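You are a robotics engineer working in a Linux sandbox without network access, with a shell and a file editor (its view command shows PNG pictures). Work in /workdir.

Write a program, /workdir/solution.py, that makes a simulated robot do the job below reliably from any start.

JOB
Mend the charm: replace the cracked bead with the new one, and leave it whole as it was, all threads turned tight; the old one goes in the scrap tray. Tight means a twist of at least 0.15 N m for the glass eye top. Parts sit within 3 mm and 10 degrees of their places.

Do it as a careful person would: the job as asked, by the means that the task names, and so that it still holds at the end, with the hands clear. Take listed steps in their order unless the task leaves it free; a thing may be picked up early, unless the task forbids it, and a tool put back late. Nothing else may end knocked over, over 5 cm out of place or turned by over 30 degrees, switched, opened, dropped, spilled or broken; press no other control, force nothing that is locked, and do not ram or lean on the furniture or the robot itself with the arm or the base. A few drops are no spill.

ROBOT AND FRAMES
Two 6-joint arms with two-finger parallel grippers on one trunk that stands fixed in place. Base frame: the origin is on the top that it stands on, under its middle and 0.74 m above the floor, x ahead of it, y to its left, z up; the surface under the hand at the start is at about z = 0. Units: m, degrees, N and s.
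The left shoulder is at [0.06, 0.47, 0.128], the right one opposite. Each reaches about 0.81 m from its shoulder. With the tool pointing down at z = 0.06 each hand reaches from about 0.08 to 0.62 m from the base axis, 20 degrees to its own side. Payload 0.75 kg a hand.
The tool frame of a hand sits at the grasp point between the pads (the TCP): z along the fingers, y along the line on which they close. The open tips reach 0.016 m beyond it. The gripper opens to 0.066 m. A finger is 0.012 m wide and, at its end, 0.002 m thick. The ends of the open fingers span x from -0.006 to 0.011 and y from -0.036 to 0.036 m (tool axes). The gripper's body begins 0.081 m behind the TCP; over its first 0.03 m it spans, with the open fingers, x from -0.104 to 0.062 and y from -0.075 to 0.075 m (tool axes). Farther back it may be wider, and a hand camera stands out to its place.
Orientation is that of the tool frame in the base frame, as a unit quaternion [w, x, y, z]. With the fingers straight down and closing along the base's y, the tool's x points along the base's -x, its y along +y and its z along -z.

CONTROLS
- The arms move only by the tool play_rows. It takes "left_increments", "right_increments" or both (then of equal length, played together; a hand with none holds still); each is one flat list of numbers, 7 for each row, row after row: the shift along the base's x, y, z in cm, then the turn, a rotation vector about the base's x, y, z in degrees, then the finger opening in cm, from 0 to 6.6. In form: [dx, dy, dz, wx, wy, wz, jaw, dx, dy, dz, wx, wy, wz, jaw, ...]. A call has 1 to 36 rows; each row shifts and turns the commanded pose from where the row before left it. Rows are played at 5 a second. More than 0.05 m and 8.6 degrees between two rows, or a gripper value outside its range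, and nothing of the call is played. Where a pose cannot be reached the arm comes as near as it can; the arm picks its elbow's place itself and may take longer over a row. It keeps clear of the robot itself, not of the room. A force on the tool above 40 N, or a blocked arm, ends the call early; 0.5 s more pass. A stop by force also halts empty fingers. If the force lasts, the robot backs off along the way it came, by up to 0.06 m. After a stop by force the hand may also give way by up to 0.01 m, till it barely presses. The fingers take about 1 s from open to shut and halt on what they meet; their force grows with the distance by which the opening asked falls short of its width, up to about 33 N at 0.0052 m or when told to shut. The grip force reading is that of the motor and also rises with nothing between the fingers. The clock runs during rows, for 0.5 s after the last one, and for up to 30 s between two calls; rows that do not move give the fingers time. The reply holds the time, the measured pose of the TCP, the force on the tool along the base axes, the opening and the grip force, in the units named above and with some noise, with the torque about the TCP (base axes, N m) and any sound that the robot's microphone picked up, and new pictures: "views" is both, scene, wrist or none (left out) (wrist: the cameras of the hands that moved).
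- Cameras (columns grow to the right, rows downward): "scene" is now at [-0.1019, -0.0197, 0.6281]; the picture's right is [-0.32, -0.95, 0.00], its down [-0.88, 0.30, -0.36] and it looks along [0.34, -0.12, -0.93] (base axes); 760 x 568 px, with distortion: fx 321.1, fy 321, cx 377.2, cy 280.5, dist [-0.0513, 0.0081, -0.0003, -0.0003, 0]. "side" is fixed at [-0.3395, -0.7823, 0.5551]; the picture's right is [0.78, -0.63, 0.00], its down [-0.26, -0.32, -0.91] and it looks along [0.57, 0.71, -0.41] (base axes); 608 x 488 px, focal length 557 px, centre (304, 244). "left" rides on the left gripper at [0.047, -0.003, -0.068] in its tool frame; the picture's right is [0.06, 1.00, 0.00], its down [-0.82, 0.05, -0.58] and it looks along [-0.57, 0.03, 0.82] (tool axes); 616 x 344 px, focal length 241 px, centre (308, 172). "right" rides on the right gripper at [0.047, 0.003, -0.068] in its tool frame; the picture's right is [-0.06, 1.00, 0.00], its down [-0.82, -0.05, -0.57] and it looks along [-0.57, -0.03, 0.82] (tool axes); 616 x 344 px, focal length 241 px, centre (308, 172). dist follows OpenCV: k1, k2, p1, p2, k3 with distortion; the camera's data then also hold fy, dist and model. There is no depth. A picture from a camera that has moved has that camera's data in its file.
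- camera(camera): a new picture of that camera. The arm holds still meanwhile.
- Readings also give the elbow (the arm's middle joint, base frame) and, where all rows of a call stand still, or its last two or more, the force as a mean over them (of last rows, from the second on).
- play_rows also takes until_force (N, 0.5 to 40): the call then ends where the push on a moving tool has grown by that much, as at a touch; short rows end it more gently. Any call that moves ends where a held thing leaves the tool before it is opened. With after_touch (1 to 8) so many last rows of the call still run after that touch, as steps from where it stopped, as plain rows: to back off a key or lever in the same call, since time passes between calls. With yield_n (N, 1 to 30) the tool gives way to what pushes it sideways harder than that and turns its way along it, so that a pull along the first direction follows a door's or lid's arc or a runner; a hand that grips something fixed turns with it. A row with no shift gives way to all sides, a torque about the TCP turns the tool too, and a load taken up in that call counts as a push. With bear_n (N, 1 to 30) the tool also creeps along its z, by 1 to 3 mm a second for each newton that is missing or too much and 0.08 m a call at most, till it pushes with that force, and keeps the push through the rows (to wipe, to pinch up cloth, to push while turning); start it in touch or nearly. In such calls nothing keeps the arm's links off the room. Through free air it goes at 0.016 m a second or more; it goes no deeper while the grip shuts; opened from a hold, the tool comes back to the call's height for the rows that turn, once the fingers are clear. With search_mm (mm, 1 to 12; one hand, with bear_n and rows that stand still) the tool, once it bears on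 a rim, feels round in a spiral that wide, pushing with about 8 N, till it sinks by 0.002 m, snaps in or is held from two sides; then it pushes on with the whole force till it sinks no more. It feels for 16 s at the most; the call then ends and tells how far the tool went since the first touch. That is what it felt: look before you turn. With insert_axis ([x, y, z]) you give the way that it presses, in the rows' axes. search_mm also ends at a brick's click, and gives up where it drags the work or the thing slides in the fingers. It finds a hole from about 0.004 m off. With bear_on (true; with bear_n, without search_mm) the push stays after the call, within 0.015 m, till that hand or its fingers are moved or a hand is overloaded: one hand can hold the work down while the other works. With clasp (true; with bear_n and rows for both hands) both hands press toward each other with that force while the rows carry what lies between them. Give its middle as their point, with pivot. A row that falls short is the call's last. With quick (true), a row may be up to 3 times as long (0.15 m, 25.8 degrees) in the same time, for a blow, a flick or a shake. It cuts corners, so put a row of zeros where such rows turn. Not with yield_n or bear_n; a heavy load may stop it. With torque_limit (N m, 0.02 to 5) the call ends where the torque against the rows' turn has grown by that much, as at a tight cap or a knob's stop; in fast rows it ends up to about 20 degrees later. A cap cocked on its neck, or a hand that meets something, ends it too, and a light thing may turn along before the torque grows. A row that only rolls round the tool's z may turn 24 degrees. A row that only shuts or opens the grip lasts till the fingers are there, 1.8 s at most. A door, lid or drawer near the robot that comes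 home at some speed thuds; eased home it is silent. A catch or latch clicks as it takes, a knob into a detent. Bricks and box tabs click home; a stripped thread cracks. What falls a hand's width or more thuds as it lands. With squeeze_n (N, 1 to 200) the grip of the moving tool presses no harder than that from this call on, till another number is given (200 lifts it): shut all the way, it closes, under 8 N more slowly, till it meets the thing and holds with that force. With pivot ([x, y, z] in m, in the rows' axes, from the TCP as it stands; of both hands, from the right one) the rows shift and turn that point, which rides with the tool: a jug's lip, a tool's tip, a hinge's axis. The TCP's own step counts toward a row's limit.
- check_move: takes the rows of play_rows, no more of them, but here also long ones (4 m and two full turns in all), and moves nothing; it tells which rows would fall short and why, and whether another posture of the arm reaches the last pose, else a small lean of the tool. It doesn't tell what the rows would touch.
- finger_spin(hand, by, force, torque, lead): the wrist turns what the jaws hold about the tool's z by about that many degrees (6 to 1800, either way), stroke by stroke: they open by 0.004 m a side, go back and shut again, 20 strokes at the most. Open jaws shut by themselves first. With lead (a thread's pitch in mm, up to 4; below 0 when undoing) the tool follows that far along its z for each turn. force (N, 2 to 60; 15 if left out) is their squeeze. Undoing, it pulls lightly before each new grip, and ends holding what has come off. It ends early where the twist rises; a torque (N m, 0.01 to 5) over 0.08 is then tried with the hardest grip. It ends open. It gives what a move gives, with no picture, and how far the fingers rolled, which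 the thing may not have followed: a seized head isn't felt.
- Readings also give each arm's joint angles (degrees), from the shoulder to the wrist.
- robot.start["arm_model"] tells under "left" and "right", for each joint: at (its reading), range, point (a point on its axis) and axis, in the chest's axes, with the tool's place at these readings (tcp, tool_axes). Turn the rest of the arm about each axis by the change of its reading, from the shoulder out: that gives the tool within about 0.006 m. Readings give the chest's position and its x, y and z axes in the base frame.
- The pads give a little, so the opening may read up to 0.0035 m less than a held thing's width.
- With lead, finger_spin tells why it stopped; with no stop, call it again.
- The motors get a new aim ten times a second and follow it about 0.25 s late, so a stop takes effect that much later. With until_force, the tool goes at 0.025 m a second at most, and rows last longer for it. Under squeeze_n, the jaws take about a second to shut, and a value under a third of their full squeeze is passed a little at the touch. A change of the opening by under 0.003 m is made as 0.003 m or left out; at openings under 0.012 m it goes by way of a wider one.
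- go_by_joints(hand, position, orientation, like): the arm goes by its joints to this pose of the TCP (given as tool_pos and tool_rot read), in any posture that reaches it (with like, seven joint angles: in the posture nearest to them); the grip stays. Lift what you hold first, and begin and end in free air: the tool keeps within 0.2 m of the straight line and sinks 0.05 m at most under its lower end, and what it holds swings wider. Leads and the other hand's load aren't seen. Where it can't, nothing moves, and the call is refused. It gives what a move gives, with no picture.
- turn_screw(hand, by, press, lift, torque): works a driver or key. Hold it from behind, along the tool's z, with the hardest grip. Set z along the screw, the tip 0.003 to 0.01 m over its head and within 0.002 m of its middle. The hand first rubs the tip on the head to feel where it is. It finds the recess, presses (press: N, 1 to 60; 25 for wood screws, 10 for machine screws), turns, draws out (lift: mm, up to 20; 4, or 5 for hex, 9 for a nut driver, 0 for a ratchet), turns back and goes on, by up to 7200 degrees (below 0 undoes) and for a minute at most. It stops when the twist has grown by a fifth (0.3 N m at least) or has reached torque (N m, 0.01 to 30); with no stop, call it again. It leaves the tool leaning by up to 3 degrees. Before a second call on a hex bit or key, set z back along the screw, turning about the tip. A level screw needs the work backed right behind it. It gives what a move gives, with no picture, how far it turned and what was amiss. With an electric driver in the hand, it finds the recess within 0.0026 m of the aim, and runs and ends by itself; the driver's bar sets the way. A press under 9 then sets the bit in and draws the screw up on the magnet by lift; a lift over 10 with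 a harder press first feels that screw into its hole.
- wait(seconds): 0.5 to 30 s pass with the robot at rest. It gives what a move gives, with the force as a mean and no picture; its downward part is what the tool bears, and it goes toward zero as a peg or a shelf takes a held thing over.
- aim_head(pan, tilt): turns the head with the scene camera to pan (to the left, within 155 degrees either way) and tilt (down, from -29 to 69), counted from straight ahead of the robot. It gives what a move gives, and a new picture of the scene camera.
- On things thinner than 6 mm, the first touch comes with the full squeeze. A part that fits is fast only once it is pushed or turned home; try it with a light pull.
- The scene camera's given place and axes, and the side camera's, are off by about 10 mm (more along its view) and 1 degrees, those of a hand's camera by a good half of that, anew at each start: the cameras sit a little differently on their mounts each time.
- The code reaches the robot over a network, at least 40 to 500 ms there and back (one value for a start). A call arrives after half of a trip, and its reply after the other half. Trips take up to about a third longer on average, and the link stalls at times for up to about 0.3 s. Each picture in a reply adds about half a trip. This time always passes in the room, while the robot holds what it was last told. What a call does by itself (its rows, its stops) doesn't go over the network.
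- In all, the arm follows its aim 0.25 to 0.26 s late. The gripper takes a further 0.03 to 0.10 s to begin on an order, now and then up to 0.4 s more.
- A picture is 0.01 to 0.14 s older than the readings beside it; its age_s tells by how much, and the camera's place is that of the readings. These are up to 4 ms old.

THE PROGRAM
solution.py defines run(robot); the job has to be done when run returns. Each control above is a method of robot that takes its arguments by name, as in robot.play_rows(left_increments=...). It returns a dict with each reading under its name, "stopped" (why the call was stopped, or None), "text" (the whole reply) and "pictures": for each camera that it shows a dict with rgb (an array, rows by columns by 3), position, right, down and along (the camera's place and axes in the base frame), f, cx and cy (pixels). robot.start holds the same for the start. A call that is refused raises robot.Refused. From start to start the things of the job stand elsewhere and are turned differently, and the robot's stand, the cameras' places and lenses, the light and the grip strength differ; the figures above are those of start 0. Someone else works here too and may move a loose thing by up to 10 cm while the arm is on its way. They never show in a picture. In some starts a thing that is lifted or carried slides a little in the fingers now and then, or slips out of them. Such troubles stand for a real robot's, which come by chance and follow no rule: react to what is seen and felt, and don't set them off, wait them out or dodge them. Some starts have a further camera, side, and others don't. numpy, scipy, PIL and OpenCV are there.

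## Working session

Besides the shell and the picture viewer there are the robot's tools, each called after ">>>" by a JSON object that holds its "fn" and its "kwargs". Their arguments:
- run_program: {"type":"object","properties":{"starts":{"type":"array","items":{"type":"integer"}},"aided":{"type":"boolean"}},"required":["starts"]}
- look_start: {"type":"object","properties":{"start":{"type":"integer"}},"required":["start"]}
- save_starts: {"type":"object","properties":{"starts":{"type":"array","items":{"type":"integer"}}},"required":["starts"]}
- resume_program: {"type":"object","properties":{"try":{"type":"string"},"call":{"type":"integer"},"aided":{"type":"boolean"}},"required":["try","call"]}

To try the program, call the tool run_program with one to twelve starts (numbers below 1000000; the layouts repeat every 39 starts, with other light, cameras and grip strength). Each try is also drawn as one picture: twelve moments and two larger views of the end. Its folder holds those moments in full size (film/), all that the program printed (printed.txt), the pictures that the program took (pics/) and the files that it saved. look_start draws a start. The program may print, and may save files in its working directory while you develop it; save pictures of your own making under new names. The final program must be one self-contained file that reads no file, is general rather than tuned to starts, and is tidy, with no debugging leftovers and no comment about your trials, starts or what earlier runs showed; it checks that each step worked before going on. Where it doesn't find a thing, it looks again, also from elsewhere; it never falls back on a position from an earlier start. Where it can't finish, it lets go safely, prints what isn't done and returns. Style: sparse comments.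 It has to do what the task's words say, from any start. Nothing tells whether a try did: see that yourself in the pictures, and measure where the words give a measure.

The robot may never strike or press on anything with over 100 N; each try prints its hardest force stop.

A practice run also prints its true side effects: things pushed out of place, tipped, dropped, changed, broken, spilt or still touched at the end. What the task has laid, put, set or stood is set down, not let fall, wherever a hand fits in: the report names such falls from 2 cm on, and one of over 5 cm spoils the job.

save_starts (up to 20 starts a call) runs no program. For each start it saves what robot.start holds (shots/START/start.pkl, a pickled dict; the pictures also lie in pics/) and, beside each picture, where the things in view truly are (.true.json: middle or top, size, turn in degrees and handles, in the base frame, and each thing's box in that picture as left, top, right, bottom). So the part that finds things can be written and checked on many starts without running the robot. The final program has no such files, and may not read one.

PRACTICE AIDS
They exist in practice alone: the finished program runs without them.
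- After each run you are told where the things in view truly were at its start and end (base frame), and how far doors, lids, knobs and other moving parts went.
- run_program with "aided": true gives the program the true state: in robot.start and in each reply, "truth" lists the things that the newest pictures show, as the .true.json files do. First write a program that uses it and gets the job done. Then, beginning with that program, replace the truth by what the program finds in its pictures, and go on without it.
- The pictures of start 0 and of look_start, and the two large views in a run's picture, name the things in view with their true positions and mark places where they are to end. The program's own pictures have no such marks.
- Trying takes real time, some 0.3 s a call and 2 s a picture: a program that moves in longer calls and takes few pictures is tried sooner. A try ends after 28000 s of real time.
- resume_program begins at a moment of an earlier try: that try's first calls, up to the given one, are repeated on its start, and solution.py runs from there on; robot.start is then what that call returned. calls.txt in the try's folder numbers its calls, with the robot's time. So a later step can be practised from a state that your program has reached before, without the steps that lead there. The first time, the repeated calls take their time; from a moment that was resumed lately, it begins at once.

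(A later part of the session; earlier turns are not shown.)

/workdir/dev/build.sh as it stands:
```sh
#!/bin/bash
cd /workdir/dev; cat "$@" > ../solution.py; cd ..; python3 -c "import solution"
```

```bash
cd /workdir && ls dev runs | head -100 && wc -l dev/*.py && cat dev/mk.sh && cat dev/p1_arm.py
```

```text
dev:
build.sh
conf.json
d_note.py
d_run.py
e1.py
e2.py
e3.py
e4.py
e5.py
e6.py
e_common.py
fit0.py
kin.py
mk.sh
mont.py
off.py
p1_arm.py
p2_vision.py
p3_room.py
p4_calib.py
p5_scene.py
p6_job.py
t_col.py
t_lay.py
t_scene.py
t_shape.py
t_shape2.py
x0.py
x1.py

runs:
003_start0
004_start13
005_start1
005_start5
006_start13
007_start13
008_start13
009_start13
010_start13
010_start2
010_start5
011_start24
011_start35
011_start6
012_start1
012_start2
012_start20
012_start25
012_start34
012_start35
013_start0
013_start38
013_start5
014_start38
014_start5
014_start9
015_start38
015_start5
016_start0
016_start1
016_start17
016_start34
016_start35
016_start5
016_start6
016_start8
    54 dev/d_note.py
    30 dev/d_run.py
    42 dev/e1.py
    36 dev/e2.py
    47 dev/e3.py
    44 dev/e4.py
    60 dev/e5.py
    26 dev/e6.py
   113 dev/e_common.py
   106 dev/fit0.py
    34 dev/kin.py
    17 dev/mont.py
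    22 dev/off.py
   315 dev/p1_arm.py
   339 dev/p2_vision.py
    99 dev/p3_room.py
    58 dev/p4_calib.py
    76 dev/p5_scene.py
   762 dev/p6_job.py
    17 dev/t_col.py
    15 dev/t_lay.py
    21 dev/t_scene.py
    13 dev/t_shape.py
    29 dev/t_shape2.py
    32 dev/x0.py
    24 dev/x1.py
  2431 total
#!/bin/bash
/workdir/dev/build.sh p1_arm.py p2_vision.py p3_room.py p4_calib.py p5_scene.py p6_job.py d_note.py ${1:-d_run.py}
"""Mends the glass eye charm: swaps the cracked bead for the new one."""
import cv2
import numpy as np
from scipy.optimize import least_squares
from scipy.sparse.csgraph import dijkstra
from scipy.spatial import ConvexHull
from scipy.spatial.transform import Rotation

MM = 0.001
DEG = np.pi / 180
UP = np.array([0.0, 0.0, 1.0])
OPEN = 0.066


class Trouble(Exception):
    """A step did not work out; it may be tried again."""


# ---------------------------------------------------------------- geometry

def norm(v):
    return np.linalg.norm(v, axis=-1)


def unit(v):
    return v / np.maximum(norm(v), 1e-12)[..., None]


def turn(vector):
    return Rotation.from_rotvec(vector).as_matrix()


def turn_vector(matrix):
    return Rotation.from_matrix(matrix).as_rotvec()


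def turn_y(angle):
    return turn(np.multiply.outer(angle, [0.0, 1.0, 0.0]))


def turn_z(angle):
    return turn(np.multiply.outer(angle, UP))


def angle_between(a, b):
    return np.arccos(np.clip(np.sum(unit(a) * unit(b), -1), -1, 1))


def align(a, b):
    """The shortest rotation that takes direction a to direction b."""
    return turn(unit(np.cross(a, b)) * angle_between(a, b)[..., None])


def heading(angle):
    return np.stack([np.cos(angle), np.sin(angle), 0 * angle], -1)


def downward(yaw, lean=0.0, toward=None):
    """Tool pointing down, its camera looking along yaw, its tips leant toward a heading."""
    toward = yaw if toward is None else toward
    axis = heading(np.asarray(toward, float) - np.pi / 2)
    return turn(axis * np.asarray(lean, float)[..., None]) @ turn_z(yaw) @ np.diag([-1.0, 1.0, -1.0])


class Pose:
    def __init__(self, p, R=None):
        self.p = np.array(p, float)
        self.R = np.eye(3) if R is None else np.array(R, float)

    def __matmul__(self, other):
        return Pose(self.p + self.R @ other.p, self.R @ other.R)

    def __call__(self, points):
        return np.asarray(points) @ self.R.T + self.p

    def inverse(self):
        return Pose(-self.p @ self.R, self.R.T)

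    def shifted(self, shift):
        return Pose(self.p + shift, self.R)

    @property
    def axis(self):
        return self.R[:, 2]


# ---------------------------------------------------------------- arms

class Arm:
    """One arm. Joint angles are in radians, and mirrored for the left arm."""

    LOW = np.array([-30, -98, 27, -130, 14, -170]) * DEG
    HIGH = np.array([170, 66, 168, 130, 121, 170]) * DEG
    PLAY = np.array([0.14, 0.68, 0.32, 0.2, 0.3, 0.18]) * DEG
    STIFFNESS = np.array([265, 227])

    def __init__(self, robot, side):
        self.robot, self.side = robot, side
        model = robot.start["arm_model"][side]
        points = np.array(model["point"]) + [0, 0, robot.start["chest position"][2]]
        self.hand = np.sign(model["axis"][0][2])
        self.low, self.high = self.LOW.copy(), self.HIGH.copy()
        if self.hand < 0:
            self.low[0], self.high[0] = -self.HIGH[0], -self.LOW[0]
        self.shoulder = points[1]
        upper = points[3] - points[1]
        wrist_to_tcp = np.array(model["tcp"]) - model["point"][5]
        self.lengths = norm(upper), norm(points[5] - points[3]), norm(wrist_to_tcp)
        forward = heading(model["at"][0] * DEG * self.hand)
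        self.crook = np.arctan2(upper @ forward, upper[2]) - model["at"][1] * DEG
        self.offset = np.zeros(6)
        self.bias = np.zeros(6)
        self.take(robot.start)
        self.command, self.aim = self.read.copy(), self.read.copy()
        self.in_step = False
        self.way = np.zeros(6)
        self.jaw = self.gape = OPEN
        self.held = self.hold = self.taken = None
        self.home = Pose([0.28, self.shoulder[1], 0.33], downward(0.0))
        picture = robot.start["pictures"][side]
        axes = np.array([picture["right"], picture["down"], picture["along"]]).T
        camera = Pose(picture["position"], Rotation.from_matrix(axes).as_matrix())
        self.camera = self.pose.inverse() @ camera

    def links(self, q):
        """Elbow, wrist, TCP and tool axes for one or many postures."""
        q = np.moveaxis(q, -1, 0)
        forward = heading(q[0])
        joints, place = [], self.shoulder
        for length, slope in zip(self.lengths, (q[1] + self.crook, q[1] + q[2])):
            place = place + length * (forward * np.sin(slope)[..., None] + UP * np.cos(slope)[..., None])
            joints.append(place)
        R = turn_z(q[0]) @ turn_y(q[1] + q[2]) @ turn_z(q[3]) @ turn_y(q[4]) @ turn_z(q[5])
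        return joints[0], joints[1], place + self.lengths[2] * R[..., 2], R

    def forward(self, q):
        return Pose(*self.links(q)[2:])

    def solve(self, p, R):
        """Postures for one or many tool poses; out of reach, the arm is stretched."""
        a, b, c = self.lengths
        x, y, z = np.moveaxis(p - c * R[..., 2] - self.shoulder, -1, 0)
        waist = (np.arctan2(y, x) * self.hand + np.pi / 2) % (2 * np.pi) - np.pi / 2
        waist = waist * self.hand
        bend = np.arccos(np.clip((x * x + y * y + z * z - a * a - b * b) / (2 * a * b), -1, 1))
        upper = np.arctan2(np.hypot(x, y), z) - np.arctan2(b * np.sin(bend), a + b * np.cos(bend))
        W = np.swapaxes(turn_z(waist) @ turn_y(upper + bend), -1, -2) @ R
        return np.stack([waist, upper - self.crook, bend + self.crook,
                         np.arctan2(W[..., 1, 2], W[..., 0, 2]),
                         np.arccos(np.clip(W[..., 2, 2], -1, 1)),
                         np.arctan2(W[..., 2, 1], -W[..., 2, 0])], -1)

    def slack(self, q):
        """How far the postures are from the nearest joint limit."""
        return np.minimum(q - self.low, self.high - q).min(-1)

    def bearing(self, p):
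        return np.arctan2(p[..., 1] - self.shoulder[1], p[..., 0] - self.shoulder[0])

    def distance(self, p):
        return norm((p - self.shoulder)[..., :2])

    def take(self, reply):
        w, x, y, z = reply[self.side + "_tool_rot"]
        R = Rotation.from_quat([x, y, z, w]).as_matrix()
        self.read = self.solve(np.array(reply[self.side + "_tool_pos"]), R)
        self.opening = reply[self.side + "_opening"]
        self.force = np.array(reply[self.side + "_contact_force"])
        self.torque = np.array(reply[self.side + "_ft_torque"])
        self.reply = reply

    @property
    def q(self):
        return self.read + self.offset

    @property
    def pose(self):
        return self.forward(self.q)

    def rows(self, commands):
        _, _, p, R = self.links(np.vstack([self.command, commands]))
        turns = turn_vector(R[1:] @ np.swapaxes(R[:-1], 1, 2)) / DEG
        rows = np.c_[np.diff(p, axis=0) * 100, turns, np.full(len(turns), self.jaw * 100)]
        return {self.side + "_increments": rows.ravel().tolist()}

    def play(self, commands, **options):
        """Plays joint commands as rows; False if they were cut short."""
        for first in range(0, len(commands), 36):
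            part = commands[first:first + 36]
            self.take(self.robot.play_rows(**self.rows(part), **options))
            self.command = part[-1].copy()
            stopped = self.reply["stopped"] or "out of reach" in self.reply["text"]
            if stopped:
                note("stop", self.reply["text"][:300], self.reply["stopped"])
                self.command, self.aim, self.in_step = self.read - self.bias, self.read.copy(), False
                self.way[:] = 0
                if self.held:
                    self.take(self.robot.wait(seconds=1.5))
            self.check_grip()
            if stopped:
                return False
        return True

    def check_grip(self):
        if self.held and self.opening < 0.005:
            part, self.held = self.held, None
            part.where, part.pose, part.last = "table", None, self.pose.p
            raise Trouble(f"the {part.name} has slipped out of the fingers")

    def get_in_step(self):
        """Rows are relative, so in free air the commanded pose is set to a known one."""
        if not self.in_step:
            pose = self.forward(self.command)
            x, y, z, w = Rotation.from_matrix(pose.R).as_quat()
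            self.take(self.robot.go_by_joints(hand=self.side, position=pose.p.tolist(), orientation=[w, x, y, z]))
            self.in_step = True

    def follow(self, path, onward=False, **options):
        """Follows true postures, leading each joint by its friction; onward, it continues the last path."""
        at, command, commands = self.aim if onward else self.read.copy(), self.command.copy(), []
        moved = np.zeros(6, bool)
        for q in np.atleast_2d(path) - self.offset:
            step = np.abs(q - at) > 0.07 * DEG
            self.way[step] = np.sign(q - at)[step]
            at[step] = q[step]
            command[step] = (q - self.bias + self.way * self.PLAY)[step]
            moved |= step
            commands.append(command.copy())
        self.aim = at
        done = self.play(np.array(commands), **options)
        if done and not onward:
            self.bias[moved] += 0.7 * (self.read - at)[moved]
        return done

    def line(self, start, end, step=0.01):
        """Postures along the straight way between two tool poses."""
        twist = turn_vector(end.R @ start.R.T)
        count = int(max(norm(end.p - start.p) / step, norm(twist) / (5 * DEG))) + 1
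        t = np.arange(1, count + 1)[:, None] / count
        return self.solve(start.p + t * (end.p - start.p), turn(t * twist) @ start.R)

    def slide(self, end, step=0.01, **options):
        path = self.line(self.pose, end, step)
        if self.slack(path).min() < -4 * DEG or np.abs(np.diff(path, axis=0, prepend=[self.q])).max() > 0.6:
            raise Trouble("the way is out of reach")
        return self.follow(path, **options)

    def sweep(self, q):
        """Moves all joints evenly to a posture."""
        _, _, p, R = self.links(np.linspace(self.q, q, 21))
        turns = norm(turn_vector(R[1:] @ np.swapaxes(R[:-1], 1, 2)))
        count = int(20 * max(norm(np.diff(p, axis=0)).max() / 0.03, turns.max() / (6.5 * DEG))) + 1
        return self.follow(np.linspace(self.q, q, count + 1)[1:])

    def arrive(self, end):
        """Comes to a pose with each joint running as it does on the way down, so that friction acts alike."""
        q, below = self.solve(np.array([end.p, end.p - 0.01 * UP]), end.R)
        before = q - np.where(below < q - 1e-4, -0.5, 0.5) * DEG
        self.follow([before, before, (before + q) / 2, q])

    def lower(self, height, free, step=2 * MM, force=5):
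        """Goes on straight down, by steps from the free height on; False where it meets something."""
        last = self.forward(self.aim + self.offset)
        start, end = (Pose(np.r_[last.p[:2], min(z, last.p[2])], last.R) for z in (free, height))
        if free < last.p[2] and not self.follow(self.line(last, start, 5 * MM), onward=True):
            return False
        least = self.force[2]
        for q in self.line(start, end, step):
            if not self.follow(q, onward=True) or self.force[2] > least + force:
                return False
            note("   lower", (self.pose.p - self.forward(q).p) / MM, self.force)
            least = min(least, self.force[2])
        return True

    def settle(self, end, within=0.5 * MM, tries=5):
        for _ in range(tries):
            miss = (end.p - self.pose.p) * [1, 1, 0.4]
            if norm(miss) < within and norm(turn_vector(end.R.T @ self.pose.R)) < 1 * DEG:
                break
            self.slide(end)

    def bear(self, force):
        """Presses straight down from where the hand stands; 0 takes the load off."""
        elbow, _, tcp, _ = self.links(self.read)
        levers = (tcp - [self.shoulder, elbow]) @ heading(self.read[0])
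        command = self.command.copy()
        command[1:3] = (self.read - self.bias + self.PLAY * np.sign(force))[1:3] + force * levers / self.STIFFNESS
        self.play(np.linspace(self.command, command, 3)[1:])

    def roll_to(self, angle, step=23 * DEG, **options):
        count = int(abs(angle - self.q[5]) / step) + 1
        path = np.tile(self.command, (count, 1))
        path[:, 5] = np.linspace(self.command[5], angle - self.offset[5], count + 1)[1:]
        return self.play(path, **options)

    def set_jaw(self, width, **options):
        self.jaw, self.gape = width, width or self.gape
        self.play(self.command[None], **options)

    def picture(self):
        """Takes a picture, with the waist's motor eased so that it does not creep."""
        self.play(np.r_[self.read[0], self.command[1:]][None], views="wrist")
        return self.reply["pictures"][self.side]

    def look(self):
        picture = self.picture()
        return self.view(picture, self.q, self.opening)

    def view(self, picture, q, opening):
        view = Overview(picture, self.forward(q) @ self.camera)
        view.tool = self.forward(q)
        for side in (-1, 1):
            for piece in FINGER:
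                view.cover(view.tool((piece + [0, opening / 2, 0]) * [1, side, 1]))
        return view
```

```bash
cd /workdir && cat dev/p6_job.py
```

```text
# ---------------------------------------------------------------- the job

PITCH = 0.8 * MM
THREAD = 4.8 * MM
TRAY_FLOOR = 0.004
ROD_REACH = 0.535
YAWS = np.arange(0, 360, 10) * DEG
LEANS = np.array([0, 10, -10, 20, -20, 30, -30, 38, -38, 44, -44, 49, -49]) * DEG
# Where the charm's middle is in the tool's frame (mm), the hand's roll and its least lean (degrees).
CALIBRATION = [((-90, 0, 180), 0, 10), ((-50, 35, 160), 20, 0), ((-20, 0, 158), -60, 0),
               ((-20, 0, 158), 60, 0), ((-50, 0, 152), 0, 0)]


def tilt(axis):
    return angle_between(axis, UP)


def yaw_of(vector):
    return np.arctan2(vector[1], vector[0])


def tip_depth(R, opening):
    """How far below the TCP the fingertips reach."""
    corners = np.vstack([(FINGER[0] + [0, opening / 2, 0]) * [1, side, 1] for side in (1, -1)])
    return -(R[..., 2, :] @ corners.T).min(-1)


class Job:
    def __init__(self, robot):
        self.robot = robot
        self.arms = [Arm(robot, side) for side in ("left", "right")]
        self.room = Room(self.arms)
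        self.parts = self.cracked, self.new, self.spacer, self.carnelian, self.top = make_parts()
        self.rod = [self.cracked, self.spacer, self.carnelian, self.top]
        self.mended = [self.new, self.spacer, self.carnelian, self.top]
        self.new.where = "table"
        self.charm = self.tray = self.leaflet = self.table = None
        self.head_error = np.zeros(3)
        self.calibrated, self.decoys, self.failed = [], [], []
        self.anchor = self.seated = None
        self.undone = 0
        self.tight = self.checked = False

    # ---- moving

    def update_room(self):
        if self.charm:
            topped = self.top in self.rod
            self.room.put("foot", post(self.charm.p, 0.045, 0.02))
            self.room.put("charm", post(self.charm.p, 0.023 if topped else 0.017, 0.2 if topped else ROD_TOP * MM))
        for part in self.parts:
            if part.where in ("table", "tray") and part.pose:
                self.room.put(part.name, part.pose(part.points[::4]))
            else:
                self.room.remove(part.name)

    def go(self, arm, pose):
        self.update_room()
        for other in self.arms:
            if other is not arm:
                self.go_home(other)
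        self.room.travel(arm, pose)

    def go_home(self, arm):
        if norm(arm.pose.p - arm.home.p) > 0.03:
            self.update_room()
            self.room.travel(arm, arm.home)

    def rate(self, arm, p, R, rise, skip=(), opening=None):
        """The cost of tool poses that are reached from this far above or behind; infinite where they can't be."""
        self.update_room()
        ways = [0, UP * rise / 2, UP * rise, -R[:, :, 2] * min(rise, 0.05)]
        q = np.array([arm.solve(p + way, R) for way in ways])
        cost = np.where(arm.slack(q).min(0) > 3 * DEG, 0.1 * np.abs(q[0, :, 5]), np.inf)
        able = np.isfinite(cost)
        if able.any():
            def gap(skip):
                return np.min([self.room.clearance(arm, posture[able], skip, opening, load=False) for posture in q], 0)

            low, room = gap((*skip, "table")), gap((*skip, "table", "board", "tray"))
            cost[able] += np.where((gap(skip) > -0.003) & (room > 0), 0, np.inf)
            cost[able] += 60 * np.maximum(0.025 - room, 0) + 100 * np.maximum(0.004 - low, 0)
        return cost

    def viewpoint(self, arm, target, spot, roll=0, lean=0):
        """A free tool pose that has the target at this spot (mm) of the tool's frame, or None."""
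        self.update_room()
        bearing = arm.bearing(target)
        for lean in [*range(lean, 51, 10), -15]:
            R = downward(bearing - roll * DEG, lean * DEG, bearing)
            pose = Pose(target - R @ spot * MM, R)
            q = arm.solve(pose.p, pose.R)
            if arm.slack(q) > 3 * DEG and self.room.clearance(arm, q)[0] > 0.015:
                return pose
        return None

    def nearest(self, place):
        return min(self.arms, key=lambda arm: arm.distance(place))

    # ---- looking

    def overview(self, pan=0):
        for arm in self.arms:
            self.go_home(arm)
        view = Overview(self.robot.aim_head(pan=pan, tilt=69)["pictures"]["scene"])
        view.pose = view.pose @ Pose(self.head_error)
        return view

    def views(self):
        """Pictures of the table from ever other places."""
        for pan in (0, 50, -50):
            yield self.overview(pan)
        for arm in self.arms:
            for ahead in (0.3, 0.15, -0.1):
                target = np.array([ahead, np.sign(arm.shoulder[1]) * 0.15, 0])
                pose = self.viewpoint(arm, target, (-60, 0, 320))
                if pose and not arm.held:
                    self.go(arm, pose)
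                    yield arm.look()

    def survey(self):
        """Finds the charm, the tray and what stands in the way."""
        charm = tray = None
        for view in self.views():
            if not self.leaflet:
                pose, score = view.leaflet()
                note("leaflet", pose.p, score)
                if score > 1:
                    self.leaflet = pose
                    self.room.put("leaflet", pose(LEAFLET))
            if self.leaflet:
                view.cover(self.leaflet(LEAFLET))
            if "board" not in self.room.solids:
                pose, score = view.slab("wood", BOARD)
                note("board", pose.p, score)
                if score > 0.2:
                    self.room.put("board", pose(BOARD))
            tray = tray or self.see_tray(view)
            if not charm:
                pose, score = view.charm(self.rod)
                note("charm", pose.p, score)
                if score > 0.6:
                    charm = self.charm = pose
                    self.table = view
            if charm and tray:
                return
        raise Trouble("the tray is not to be seen" if charm else "the charm is not to be seen")

    def see_tray(self, view):
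        pose, score = view.slab("red", TRAY)
        note("tray", pose.p, yaw_of(pose.R[:, 0]) / DEG, score)
        if score > 0.5:
            self.tray = pose
            self.room.put("tray", pose(TRAY))
        return score > 0.5

    def calibrate_arm(self):
        """Calibrates the next arm, and with the first one the head's camera, on the charm."""
        arm = min((arm for arm in self.arms if arm not in self.calibrated), key=lambda arm: arm.distance(self.charm.p))
        shots = []
        for spot, roll, lean in CALIBRATION:
            pose = self.viewpoint(arm, self.charm.p + 0.09 * UP, spot, roll, lean)
            if pose:
                self.go(arm, pose)
                shots.append((arm.picture(), arm.read.copy(), arm.opening))
        place = calibrate(arm, shots, stack(self.rod), self.charm.p, 0.004 if self.calibrated else 0.02) if shots else None
        if place is None:
            self.charm = None
            raise Trouble("the hand's camera does not find the charm")
        if not self.calibrated:
            self.head_error += (place - self.charm.p) @ self.table.pose.R
            self.charm, self.leaflet = Pose(place), None
            self.room.remove("board")
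            self.survey()
            self.charm = Pose(place)
        self.calibrated.append(arm)

    def cover_others(self, view, part):
        if self.leaflet:
            view.cover(self.leaflet(LEAFLET))
        for _, points in stack(self.rod)[1:]:
            view.cover(self.charm(points))
        for other in self.parts:
            if other is not part and other.where in ("table", "tray") and other.pose:
                for _, points in other.pieces:
                    view.cover(other.pose(points * (1.5 if other.colour == part.colour else 1)))

    def sightings(self, view, part):
        self.cover_others(view, part)
        places = [place for place in view.spots(part.colour, part.width, 0.014)
                  if -0.35 < place[0] < 0.55 and abs(place[1]) < 0.5 and norm(place[:2]) > 0.05
                  and all(norm(place - decoy) > 0.03 for decoy in self.decoys)]
        return places if part.last is None else sorted(places, key=lambda place: norm(place - part.last) // 0.15)

    def find(self, part):
        """Looks for a part whose place is not known."""
        if part.last is not None and norm((part.last - self.charm.p)[:2]) < 0.05:
            view = self.look_at_charm()
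            part.last = None
            if self.shows_on_rod(view, part):
                part.where = "rod"
                self.rod.append(part)
                return
        for view in self.views():
            places = self.sightings(view, part)
            note("find", part.name, [place / MM for place in places])
            if places:
                part.pose = part.standing(places[0])
                return
        self.decoys.clear()
        raise Trouble(f"the {part.name} is not to be seen")

    def look_at_charm(self):
        arm = self.nearest(self.charm.p)
        pose = self.viewpoint(arm, self.charm.p + 0.09 * UP, (-80, 0, 175), 0, 10)
        if not pose:
            raise Trouble("there is no free view of the charm")
        self.go(arm, pose)
        return arm.look()

    def shows_on_rod(self, view, part):
        share = view.likeness(part.pieces[-1:], self.charm.shifted(part.seat * UP)).get(part.colour, 0)
        note("on rod?", part.name, share)
        return share > (0.12 if part.flat else 0.3)

    def see(self, view, part):
        """Notes the pose of a loose part, if the hand's picture shows it."""
        def rated(poses, reach):
            for guess in poses:
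                upright = tilt(guess.axis) < 5 * DEG
                lean = 1e-4 if part.round else 0.02 if upright else 0.25
                spread = (0.01, 0.01, 0.002 if upright and not part.round else 0.005, lean, lean, 0.25 if part.flat else 1e-4)
                pose, share = view.best_fit(part.pieces, [guess], reach, spread)
                likeness = view.likeness(part.pieces, pose).get(part.colour, 0)
                bottom = pose.p[2] - part.extent(pose.R, -UP)
                if likeness > 0.3 and -0.008 < bottom < 0.02:
                    yield share + 0.3 * likeness * part.round - 10 * max(-0.003 - bottom, 0), pose

        fits = [(0, None), *rated([part.pose], 0), *rated([part.pose], 25)]
        for place in self.sightings(view, part)[:3]:
            if max(score for score, _ in fits) < 0.85:
                fits += rated(part.resting(place), 20)
                fits += rated(view.turns(place) if part.flat else [], 0)
        score, pose = max(fits, key=lambda fit: fit[0])
        note("  see", part.name, len(fits), score, *([pose.p / MM, pose.axis, tilt(pose.axis) / DEG] if pose else []), tr(self.robot.last, part.name))
        if score > 0.6:
            part.pose = pose
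        return score > 0.6

    def see_charm(self, view):
        pieces, upright = stack(self.rod), Pose(self.charm.p)
        for reach in (0, 12, 60):
            guess = view.shift_onto(pieces, upright, reach) if reach else upright
            pose, share = view.fit(pieces, Pose(np.r_[guess.p[:2], upright.p[2]]), (0.01, 0.01, 0.002, 0.01, 0.01, 1e-4))
            note("  charm", reach, pose.p / MM, pose.axis[:2] / DEG, share)
            if share > 0.6:
                if self.anchor is None or norm(pose.p - self.charm.p) > 0.015:
                    self.anchor = pose.p
                self.charm = pose
                return
        self.charm = None
        raise Trouble("the charm is not where it was")

    def see_held(self, arm, view):
        """Notes how the part sits in the fingers, and hides it in the picture."""
        part, guess = arm.held, view.tool @ arm.hold
        lean = 0.05 if part.flat else 1e-4
        pose, share = view.best_fit(part.pieces, [guess], 0, (0.003, 0.003, 0.003, lean, lean, lean))
        if share < 0.8:
            lean = 1e-4 if part.round else 0.2
            guesses = [Pose(guess.p, turn(view.tool.R[:, 1] * angle * DEG) @ guess.R) for angle in (0, 15, -15)]
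            slid, better = view.best_fit(part.pieces, guesses, 30, (0.005, 0.005, 0.005, lean, lean, lean))
            if better > share + 0.1:
                pose, share = slid, better
        bore = view.bore(pose.p) if part.round else None
        if bore is not None:
            pose = Pose(pose.p, align(pose.axis, bore * np.sign(bore @ pose.axis)) @ pose.R)
        if share > 0.45:
            arm.hold = view.tool.inverse() @ pose
        note("  held", part.name, arm.hold.p / MM, arm.hold.axis[:2] / DEG, share, arm.opening / MM)
        for _, points in part.pieces:
            view.cover((view.tool @ arm.hold)(points))

    # ---- gripping and setting down

    def grasps(self, part, pose):
        """Tool axes that grip a part, and how unhandy the part then sits in the fingers."""
        if part.flat:
            lines = pose.R @ np.vstack([heading(np.array([0, 25, -25, 45, -45]) * DEG)[:, [0, 2, 1]], [0, 1, 0]]).T
            lines = lines.T[np.abs(lines[2]) < 0.6]
        elif part.round or abs(pose.axis[2]) > 0.9:
            lines = heading(YAWS[YAWS < np.pi])
        else:
            lines = heading(yaw_of(pose.axis) + np.array([0, np.pi / 2]))
        lines = np.vstack([lines, -lines])
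        down = unit(lines * lines[:, 2:] - UP)
        R = (np.stack([np.cross(lines, down), lines, down], -1)[:, None] @ turn_y(LEANS)).reshape(-1, 3, 3)
        skew = angle_between(-R[:, :, 2], pose.axis)
        across = np.abs(R[:, :, 1] @ pose.axis) + part.flat * np.abs(R[:, :, 1] @ pose.R[:, 1])
        if part is self.cracked:
            return R, tilt(-R[:, :, 2])
        return R, 4 * (skew if part.flat else np.minimum(skew, np.pi - skew)) + 3 * across

    def gripping(self, part, pose, R):
        """Where the TCP is to grip a part, with the fingertips clear of what it rests on."""
        p = pose.p - R @ part.grip
        floor = pose.p[2] - part.extent(pose.R, -UP)
        return p + np.maximum(floor + 0.002 + tip_depth(R, part.gape) - p[..., 2], 0)[..., None] * UP

    def choose_grasp(self, arm, part, pose, rise, skip):
        R, cost = self.grasps(part, pose)
        p = self.gripping(part, pose, R)
        cost = cost + self.rate(arm, p, R, rise, skip, part.gape)
        for tried in self.failed:
            cost += 3 * (norm(p - tried.p) < 0.015) * (np.abs(R[:, :, 1] @ tried.R[:, 1]) > 0.93)
        best = cost.argmin()
        note("grasp", part.name, arm.side, cost[best], tilt(-R[best, :, 2]) / DEG)
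        if not np.isfinite(cost[best]):
            raise Trouble(f"the {part.name} can't be gripped where it is")
        return R[best]

    def grip(self, arm, part, pose):
        arm.set_jaw(0.0)
        note("grip", part.name, arm.opening / MM, arm.force)
        line = arm.pose.R[:, 1]
        if abs(arm.opening + 0.002 - part.extent(pose.R, line) - part.extent(pose.R, -line)) > 0.005:
            self.failed.append(arm.pose)
            raise Trouble(f"the fingers have missed the {part.name}")
< truncated lines 331-426 >
....p - before) < 0.012:
                self.set_down(arm, self.resting_at(arm, self.tray.p + TRAY_FLOOR * UP, goal.R)[2], "tray")
                arm.slide(arm.pose.shifted(0.09 * UP))
                return
        raise Trouble("the tray is not where it was")

    def in_tray(self, place):
        return np.all(np.abs(self.tray.inverse()(place)[:2]) < TRAY.max(0)[:2] - 0.005)

    def find_bore(self, arm, bead):
        """Looks at a bead from several sides till its bore shows."""
        for roll, lean in [(0, 0), (90, 0), (-90, 0), (165, 0), (0, 30), (45, 10), (-45, 10), (135, 0), (-135, 0)]:
            pose = self.viewpoint(arm, bead.pose.p, (-5, 0, 70), roll, lean)
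            if pose:
                self.go(arm, pose)
                view = arm.look()
                if not self.see(view, bead):
                    return False
                bore = view.bore(bead.pose.p)
                note("bore", roll, lean, None if bore is None else (bore, tilt(bore) / DEG))
                if bore is not None:
                    bead.pose = Pose(bead.pose.p, align(UP, bore) if tilt(bore) > 18 * DEG else None)
                    return True
        bead.pose = Pose(bead.pose.p, turn_z(arm.bearing(bead.pose.p)) @ turn([90 * DEG, 0, 0]))
        return True

    def inspect(self, arm, part):
        """Looks at a loose part from above."""
        guess = part.pose.p
        for height, roll in ((120, 0), (200, 0), (150, 90), (150, -90)):
            pose = self.viewpoint(arm, guess, (-10, 0, height), roll)
            if pose:
                self.go(arm, pose)
                if self.see(arm.look(), part):
                    return
        self.decoys.append(guess)
        part.pose = None
        raise Trouble(f"the {part.name} is not where it was")

    def destination(self, part):
        return self.tray.p if part is self.cracked else self.charm.p

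    def arm_for(self, part, place):
        """The arm that is to take a part: one that can also deliver it, if there is one."""
        def stretch(arm):
            return max(arm.distance(place) - (part.where == "table") * 0.03, arm.distance(self.destination(part)))

        arm = min(self.arms, key=stretch)
        return arm if stretch(arm) < ROD_REACH and arm.distance(place) < 0.565 else self.nearest(place)

    def pick(self, part):
        """Takes a part from the table."""
        arm = self.arm_for(part, part.pose.p)
        if arm.jaw != part.gape:
            arm.set_jaw(part.gape)
        self.inspect(arm, part)
        if part is self.cracked and self.in_tray(part.pose.p):
            part.where = "tray"
            return
        if part is self.new and not self.find_bore(arm, part):
            raise Trouble(f"the {part.name} is not where it was")
        skip = (part.name, "tray") if self.in_tray(part.pose.p) else (part.name,)
        R = self.choose_grasp(arm, part, part.pose, 0.05, skip)

        def goal():
            before = part.pose
            if not self.see(arm.look(), part) or norm(part.pose.p - before.p) > 0.008:
                raise Trouble(f"the {part.name} has moved")
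            if part.round:
                part.pose = Pose(part.pose.p, before.R)
            return Pose(self.gripping(part, part.pose, R), R)

        self.go(arm, Pose(self.gripping(part, part.pose, R) - 0.05 * R[:, 2], R))
        grasp = goal()
        if not arm.slide(grasp, 5 * MM, until_force=20):
            self.failed.append(grasp)
            raise Trouble(f"something is in the way at the {part.name}")
        arm.settle(goal(), 0.8 * MM, 2)
        self.grip(arm, part, part.pose)
        arm.slide(arm.pose.shifted(0.05 * UP), 6 * MM)
        self.see_held(arm, arm.look())

    # ---- the rod

    def take_off(self, part):
        """Draws the uppermost bead off the rod."""
        arm = self.arm_for(part, self.charm.p)
        arm.set_jaw(part.gape)
        rise = ROD_TOP * MM + 0.035 - part.seat - part.grip[2]
        R = self.choose_grasp(arm, part, Pose(self.charm(part.seat * UP)), rise, ("charm",))

        def goal():
            return Pose(self.charm(part.seat * UP) - R @ part.grip, R)

        self.approach(arm, lambda: goal().shifted(rise * UP))
        if not arm.slide(goal(), 5 * MM, until_force=20):
            raise Trouble(f"something is in the way at the {part.name}")
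        self.see_charm(arm.look())
        arm.settle(goal(), 0.8 * MM, 2)
        self.grip(arm, part, Pose(self.charm(part.seat * UP)))
        self.rod.remove(part)
        self.draw_off(arm)

    def draw_off(self, arm):
        part = arm.held
        arm.slide(arm.pose.shifted((ROD_TOP * MM + 0.02 + part.below - part.seat) * UP), 4 * MM)
        view = arm.look()
        self.see_held(arm, view)
        self.see_charm(view)

    def approach(self, arm, goal):
        """Goes to a pose above the charm, which may have been moved meanwhile."""
        for _ in range(4):
            before = self.charm.p
            self.go(arm, goal())
            view = arm.look()
            if arm.held:
                self.see_held(arm, view)
            self.see_charm(view)
            if norm(self.charm.p - before) < 0.008:
                return
        raise Trouble("the charm keeps moving")

    def thread(self, arm):
        """Sets the held part on the rod."""
        part = arm.held
        over = ROD_TOP * MM + part.below
        seat = part.seat + (THREAD if part.flat else 0)
        start, cost = self.choose_placing(arm, self.charm((seat - part.below) * UP), over + 0.025 - seat, ("charm",), False)
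        if not np.isfinite(cost):
            raise Trouble("the rod is out of reach")

        def goal(height):
            R = align(start.R @ arm.hold.axis, UP) @ start.R
            return Pose(self.charm(ROD_TOP * MM * UP) + (height - ROD_TOP * MM) * UP - R @ arm.hold.p, R)

        self.approach(arm, lambda: goal(over + 0.025))
        for aside in [0 * UP, *(2 * MM * start.R[:, k] * side for k in (0, 1) for side in (1, -1))]:
            for attempt in range(6):
                arm.arrive(goal(over + 0.006).shifted(aside))
                view = arm.look()
                self.see_held(arm, view)
                self.see_charm(view)
                miss = goal(over + 0.006).p + aside - arm.pose.p
                note("  miss", miss / MM, rel(arm.reply, part.name))
                if norm(miss[:2]) < (0.6 + 0.1 * attempt) * MM:
                    break
            arm.lower(goal(max(over - 0.01, seat - 0.003)).p[2], goal(over + 0.002).p[2])
            note("lowered", (arm.pose.p - goal(over).p) / MM, arm.force)
            if arm.pose.p[2] < goal(over - (0.0025 if part.flat else 0.006)).p[2]:
                break
            arm.slide(arm.pose.shifted(0.01 * UP))
        else:
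            raise Trouble(f"the {part.name} does not go on the rod")
        if part.flat:
            arm.held, part.where, part.pose = None, "rod", arm.pose @ arm.hold
            self.rod.append(part)
            arm.bear(10)
            self.turn_top(arm, 98 * DEG)
            return
        self.set_down(arm, goal(seat).p[2], "rod")
        self.rod.append(part)
        arm.slide(arm.pose.shifted((ROD_TOP * MM + 0.035 - part.seat - part.grip[2]) * UP), 6 * MM)
        view = arm.look()
        self.see_charm(view)
        note("on rod", view.likeness(stack(self.rod), self.charm), rel(arm.reply, part.name))

    # ---- the top

    def see_top(self, view):
        """Notes the poses of the charm and its top, and gives the top's height over its seat."""
        self.see_charm(view)
        top, spread = self.top, (0.002, 0.002, 0.002, 0.01, 0.01, 0.2)
        rise = (top.pose.p - self.charm.p)[2] - top.seat if top.pose else 0

        def turned(yaw):
            return self.charm @ Pose((top.seat + np.clip(rise, 0, THREAD)) * UP, turn_z(yaw))

        def blueness(yaw):
            return np.sum(view.colours["blue"][view.regions(top.pieces, turned(yaw))[0]["blue"]] - 0.15)

        yaw = max(np.arange(0, 180, 6) * DEG, key=blueness)
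        yaws = [yaw, yaw - 10 * DEG, yaw + 10 * DEG] + ([yaw_of(top.pose.R[:, 0])] if top.pose else [])
        top.pose, share = view.best_fit(top.pieces, [turned(yaw) for yaw in yaws], 0, spread)
        rise = (top.pose.p - self.charm.p)[2] - top.seat
        note("  top", rise / MM, yaw_of(top.pose.R[:, 0]) / DEG, share)
        return rise

    def top_grasp(self, arm, roll):
        """The tool pose that grips the top by its rim, with the wrist rolled about so far."""
        bearing = arm.bearing(self.charm.p)
        now = bearing - yaw_of(self.top.pose.R[:, 1]) if self.top.pose else roll
        R = downward(bearing - (now - roll + np.pi / 2) % np.pi + np.pi / 2 - roll)
        place = self.top.pose.p if self.top.pose else self.charm(self.top.seat * UP)
        return Pose(place - R @ self.top.grip, R)

    def reach_top(self, arm, roll):
        arm.set_jaw(self.top.gape)
        self.top.pose = None
        self.approach(arm, lambda: self.top_grasp(arm, 0).shifted(0.05 * UP))
        self.see_top(arm.look())
        self.go(arm, self.top_grasp(arm, roll).shifted(0.05 * UP))
        self.see_top(arm.look())
        if not arm.slide(self.top_grasp(arm, roll), 5 * MM, until_force=20):
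            raise Trouble("something is in the way at the top")

    def grip_top(self, arm, roll):
        """Closes the fingers on the top's rim; gives its height over its seat."""
        rise = self.see_top(arm.look())
        back = (self.anchor - self.charm.p) * [1, 1, 0]
        arm.settle(self.top_grasp(arm, roll).shifted(unit(back) * min(0.1 * norm(back), 1 * MM)), 0.8 * MM, 2)
        arm.set_jaw(0.0)
        if abs(arm.opening + 0.002 - self.top.width) > 0.004:
            raise Trouble("the fingers have missed the top")
        return rise

    def turn_top(self, arm, roll, **options):
        """Turns the gripped top, then takes the load off; False where the twist ended the turn."""
        before = arm.pose
        done = arm.roll_to(roll, **options)
        note("  turned", done, arm.q[5] / DEG, arm.force, arm.torque * 100, rel(arm.reply, self.top.name))
        self.top.pose = Pose(self.top.pose.p, arm.pose.R @ before.R.T @ self.top.pose.R)
        arm.bear(0)
        return done

    def unscrew(self):
        arm, top = self.nearest(self.charm.p), self.top
        self.reach_top(arm, 82 * DEG)
        rises = []
        for stroke in range(30):
            rises.append(self.grip_top(arm, 82 * DEG))
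            stuck = stroke < 1 or (stroke > 2 and rises[-1] - rises[-4] < PITCH / 2 and rises[-1] < THREAD / 3)
            arm.bear(15 if stuck else 10)
            self.turn_top(arm, -98 * DEG)
            self.undone += PITCH / 2
            if self.undone > THREAD + PITCH / 4:
                if self.top_is_free(arm):
                    return
                self.undone -= PITCH
            arm.set_jaw(0.056)
            arm.roll_to(82 * DEG)
        raise Trouble("the top does not come off")

    def top_is_free(self, arm):
        """Lifts the top a little and sees whether the charm stays down."""
        top, start, charm = self.top, arm.pose, self.charm
        arm.held, arm.hold = top, start.inverse() @ top.pose
        self.rod.remove(top)
        top.where = "hand"
        arm.slide(start.shifted(0.012 * UP), 3 * MM)
        view = arm.look()
        self.see_held(arm, view)
        fits = [view.fit(stack(self.rod), charm.shifted(lift * UP), (0.01, 0.01, 0.002, 0.02, 0.02, 1e-4)) for lift in (0, 0.009)]
        lift = max(fits, key=lambda fit: fit[1])[0].p[2] - charm.p[2]
        note("lift", lift / MM, [fit[1] for fit in fits], arm.force, rel(arm.reply, top.name))
        if lift < 0.004:
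            arm.slide(start.shifted(0.03 * UP), 5 * MM)
            return True
        arm.held, top.where = None, "rod"
        self.rod.append(top)
        arm.slide(start, 2 * MM)
        return False

    def tighten(self):
        arm = next((arm for arm in self.arms if arm.jaw == 0), self.nearest(self.charm.p))
        if arm.jaw == 0:
            arm.set_jaw(0.056)
            arm.roll_to(-82 * DEG)
        else:
            self.reach_top(arm, -82 * DEG)
        for stroke in range(30):
            rise = self.grip_top(arm, -82 * DEG)
            near = rise < 1.5 * MM
            arm.bear(15 if near else 8)
            done = self.turn_top(arm, 98 * DEG, step=(8 if near else 20) * DEG, torque_limit=0.2)
            arm.set_jaw(0.056)
            if not done:
                self.tight = True
                arm.slide(arm.pose.shifted(0.06 * UP))
                return
            arm.roll_to(-82 * DEG)
        raise Trouble("the top does not get tight")

    # ---- the order of work

    def can_thread(self, arm):
        return (self.cracked.where == "tray" and arm.held is self.mended[len(self.rod)]
                and tilt(-arm.hold.axis) < 15 * DEG
                and (arm.distance(self.charm.p) < ROD_REACH or arm is self.nearest(self.charm.p)))

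    def advance(self):
        """Does the next step, whatever state things are in."""
        arm = next((arm for arm in self.arms if arm.held), None)
        lost = next((part for part in self.parts if part.where == "table" and not part.pose), None)
        if not self.charm or not self.tray:
            self.survey()
        elif len(self.calibrated) < 2:
            self.calibrate_arm()
        elif arm and arm.held is self.cracked and (arm.distance(self.tray.p) < 0.56 or arm is self.nearest(self.tray.p)):
            self.scrap(arm)
        elif arm:
            self.thread(arm) if self.can_thread(arm) else self.park(arm)
        elif lost:
            self.find(lost)
        elif self.rod != self.mended[:len(self.rod)]:
            self.unscrew() if self.rod[-1] is self.top else self.take_off(self.rod[-1])
        elif self.cracked.where != "tray":
            self.pick(self.cracked)
        elif self.rod != self.mended:
            self.pick(self.mended[len(self.rod)])
        elif not self.tight:
            self.tighten()
        else:
            self.check()

    def check(self):
        for arm in self.arms:
            self.go_home(arm)
        self.checked = True

    def back_off(self):
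        """Gets both hands straight up into free air."""
        for arm in self.arms:
            if not arm.held and arm.jaw == 0:
                arm.set_jaw(arm.gape)
            pose = arm.pose
            if pose.p[2] < 0.22:
                at_rod = self.room.gap(pose.p, [name for name in self.room.solids if name != "charm"]) < 0.03
                clear = 0.22 if self.top in self.rod or arm.held is self.top else 0.195
                arm.slide(pose.shifted(max(clear - pose.p[2], 0) * UP if at_rod else -0.05 * pose.axis), 5 * MM)
            arm.get_in_step()

    def start(self):
        for arm in self.arms:
            arm.get_in_step()
            arm.sweep(arm.solve(np.r_[arm.pose.p[:2], arm.home.p[2]], arm.pose.R))
            arm.sweep(arm.solve(arm.home.p, arm.home.R))
```

```bash
cd /workdir && sed -n 320,432p dev/p6_job.py
```

```text
        if not np.isfinite(cost[best]):
            raise Trouble(f"the {part.name} can't be gripped where it is")
        return R[best]

    def grip(self, arm, part, pose):
        arm.set_jaw(0.0)
        note("grip", part.name, arm.opening / MM, arm.force)
        line = arm.pose.R[:, 1]
        if abs(arm.opening + 0.002 - part.extent(pose.R, line) - part.extent(pose.R, -line)) > 0.005:
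            self.failed.append(arm.pose)
            raise Trouble(f"the fingers have missed the {part.name}")
        arm.held, arm.hold, arm.taken = part, arm.pose.inverse() @ pose, arm.pose.R
        arm.hold.p[1] = 0
        if arm.hold.axis[2] > 0 and not part.flat:
            arm.hold = arm.hold @ Pose([0, 0, 0], turn_y(np.pi))
        part.where = "hand"

    def placings(self, arm, askew):
        """Tool axes for putting the held part somewhere, and their cost; askew allows it not to stand upright."""
        part, level = arm.held, downward(0.0)
        righting = turn_vector(align(level @ arm.hold.axis, UP))
        options = [(turn(righting) @ level, 0)]
        if askew:
            for rest in np.array([15, 30, 45, 60] if part.round else [] if part.flat else [15]) * DEG:
                options.append((turn(righting * max(1 - rest / max(norm(righting), 1e-6), 0)) @ level, 1 + 3 * rest))
            options.append((arm.taken, 6))
        if part is self.cracked:
            options = [(downward(0.0, lean), abs(lean)) for lean in LEANS]
        return (np.vstack([turn_z(YAWS) @ R for R, _ in options]), np.repeat([cost for _, cost in options], len(YAWS)))

    def resting_at(self, arm, place, R):
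        """Where the TCP is when the held part, or else a fingertip, touches down at a place."""
        middle = R @ arm.hold.p
        depth = np.maximum(arm.held.extent(R @ arm.hold.R, -UP) - middle[..., 2], tip_depth(R, arm.opening))
        return place - middle * [1, 1, 0] + depth[..., None] * UP

    def choose_placing(self, arm, place, rise, skip=(), askew=True):
        R, cost = self.placings(arm, askew)
        p = self.resting_at(arm, place, R)
        cost = cost + self.rate(arm, p, R, rise, skip, arm.opening + 0.012)
        return Pose(p[cost.argmin()], R[cost.argmin()]), cost.min()

    def set_down(self, arm, height, where):
        """Lowers the held part till it rests, with the TCP at about this height, and lets go."""
        part = arm.held
        reached = arm.lower(height - 0.012, height + 0.004, 1.5 * MM, 4)
        note("set down", part.name, reached, (arm.pose.p[2] - height) / MM, arm.force)
        if arm.pose.p[2] > height + 0.007:
            self.failed.append(arm.pose)
            raise Trouble(f"something is in the way of the {part.name}")
        arm.bear(0)
        part.where, part.pose, arm.held = where, arm.pose @ arm.hold, None
        arm.set_jaw(arm.opening + (0.008 if where == "tray" else 0.018))

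    def free_places(self, arm, taker):
        """Bare places on the table, the handiest first."""
        self.update_room()
        places = grid(np.arange(-0.15, 0.4, 0.015), np.arange(-0.42, 0.43, 0.015))
        gap = self.room.gap(places + 0.01 * UP, ("table",))
        far = np.maximum(arm.distance(places), taker.distance(places))
        cost = (norm(places - self.charm.p) + 5 * np.maximum(0.07 - gap, 0) + 4 * np.maximum(far - 0.5, 0)
                + 2 * np.maximum(0.25 - arm.distance(places), 0) + 0.2 * ~self.table.bare(places, 0.04))
        if taker is arm:
            cost += 2 * np.maximum(0.12 - np.abs(places[:, 1]), 0)
        for tried in self.failed:
            cost += norm((places - tried.p)[:, :2]) < 0.05
        usable = (gap > 0.035) & (far < 0.6) & self.table.bare(places, 0.022)
        return places[usable][np.argsort(cost[usable])]

    def park(self, arm):
        """Stands the held part on the table, where the arm that needs it next can take it."""
        part, options = arm.held, []
        for rank, place in enumerate(self.free_places(arm, self.nearest(self.destination(part)))[:150:5]):
            goal, cost = self.choose_placing(arm, place, 0.05)
            options.append((cost + 0.02 * rank, goal, place))
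            if cost < 0.4:
                break
        cost, goal, place = min(options, key=lambda option: option[0], default=(np.inf, None, None))
        note("park", part.name, arm.side, goal and goal.p / MM, goal and tilt(-goal.axis) / DEG, cost)
        if not np.isfinite(cost):
            raise Trouble(f"there is no free place for the {part.name}")
        self.go(arm, goal.shifted(0.04 * UP))
        self.see_held(arm, arm.look())
        goal, cost = self.choose_placing(arm, place, 0.04)
        if not np.isfinite(cost):
            raise Trouble(f"the {part.name} has turned in the fingers")
        if norm(turn_vector(goal.R.T @ arm.pose.R)) > 2 * DEG:
            self.go(arm, goal.shifted(0.04 * UP))
        self.set_down(arm, goal.p[2], "table")
        part.pose.p[2] = part.extent(part.pose.R, -UP)
        arm.slide(arm.pose.shifted(-0.05 * arm.pose.axis))
        if not self.see(arm.look(), part):
            part.pose, part.last = None, place

    def scrap(self, arm):
        """Lays the cracked bead in the tray."""
        for _ in range(3):
            before = self.tray.p
            goal, cost = self.choose_placing(arm, before + TRAY_FLOOR * UP, 0.09, ("tray",))
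            if not np.isfinite(cost):
                raise Trouble("the tray is out of reach")
            self.go(arm, goal.shifted(0.09 * UP))
            view = arm.look()
            self.see_held(arm, view)
            if not self.see_tray(view):
                self.survey()
            elif norm(self.tray.p - before) < 0.012:
                self.set_down(arm, self.resting_at(arm, self.tray.p + TRAY_FLOOR * UP, goal.R)[2], "tray")
                arm.slide(arm.pose.shifted(0.09 * UP))
                return
        raise Trouble("the tray is not where it was")

    def in_tray(self, place):
```

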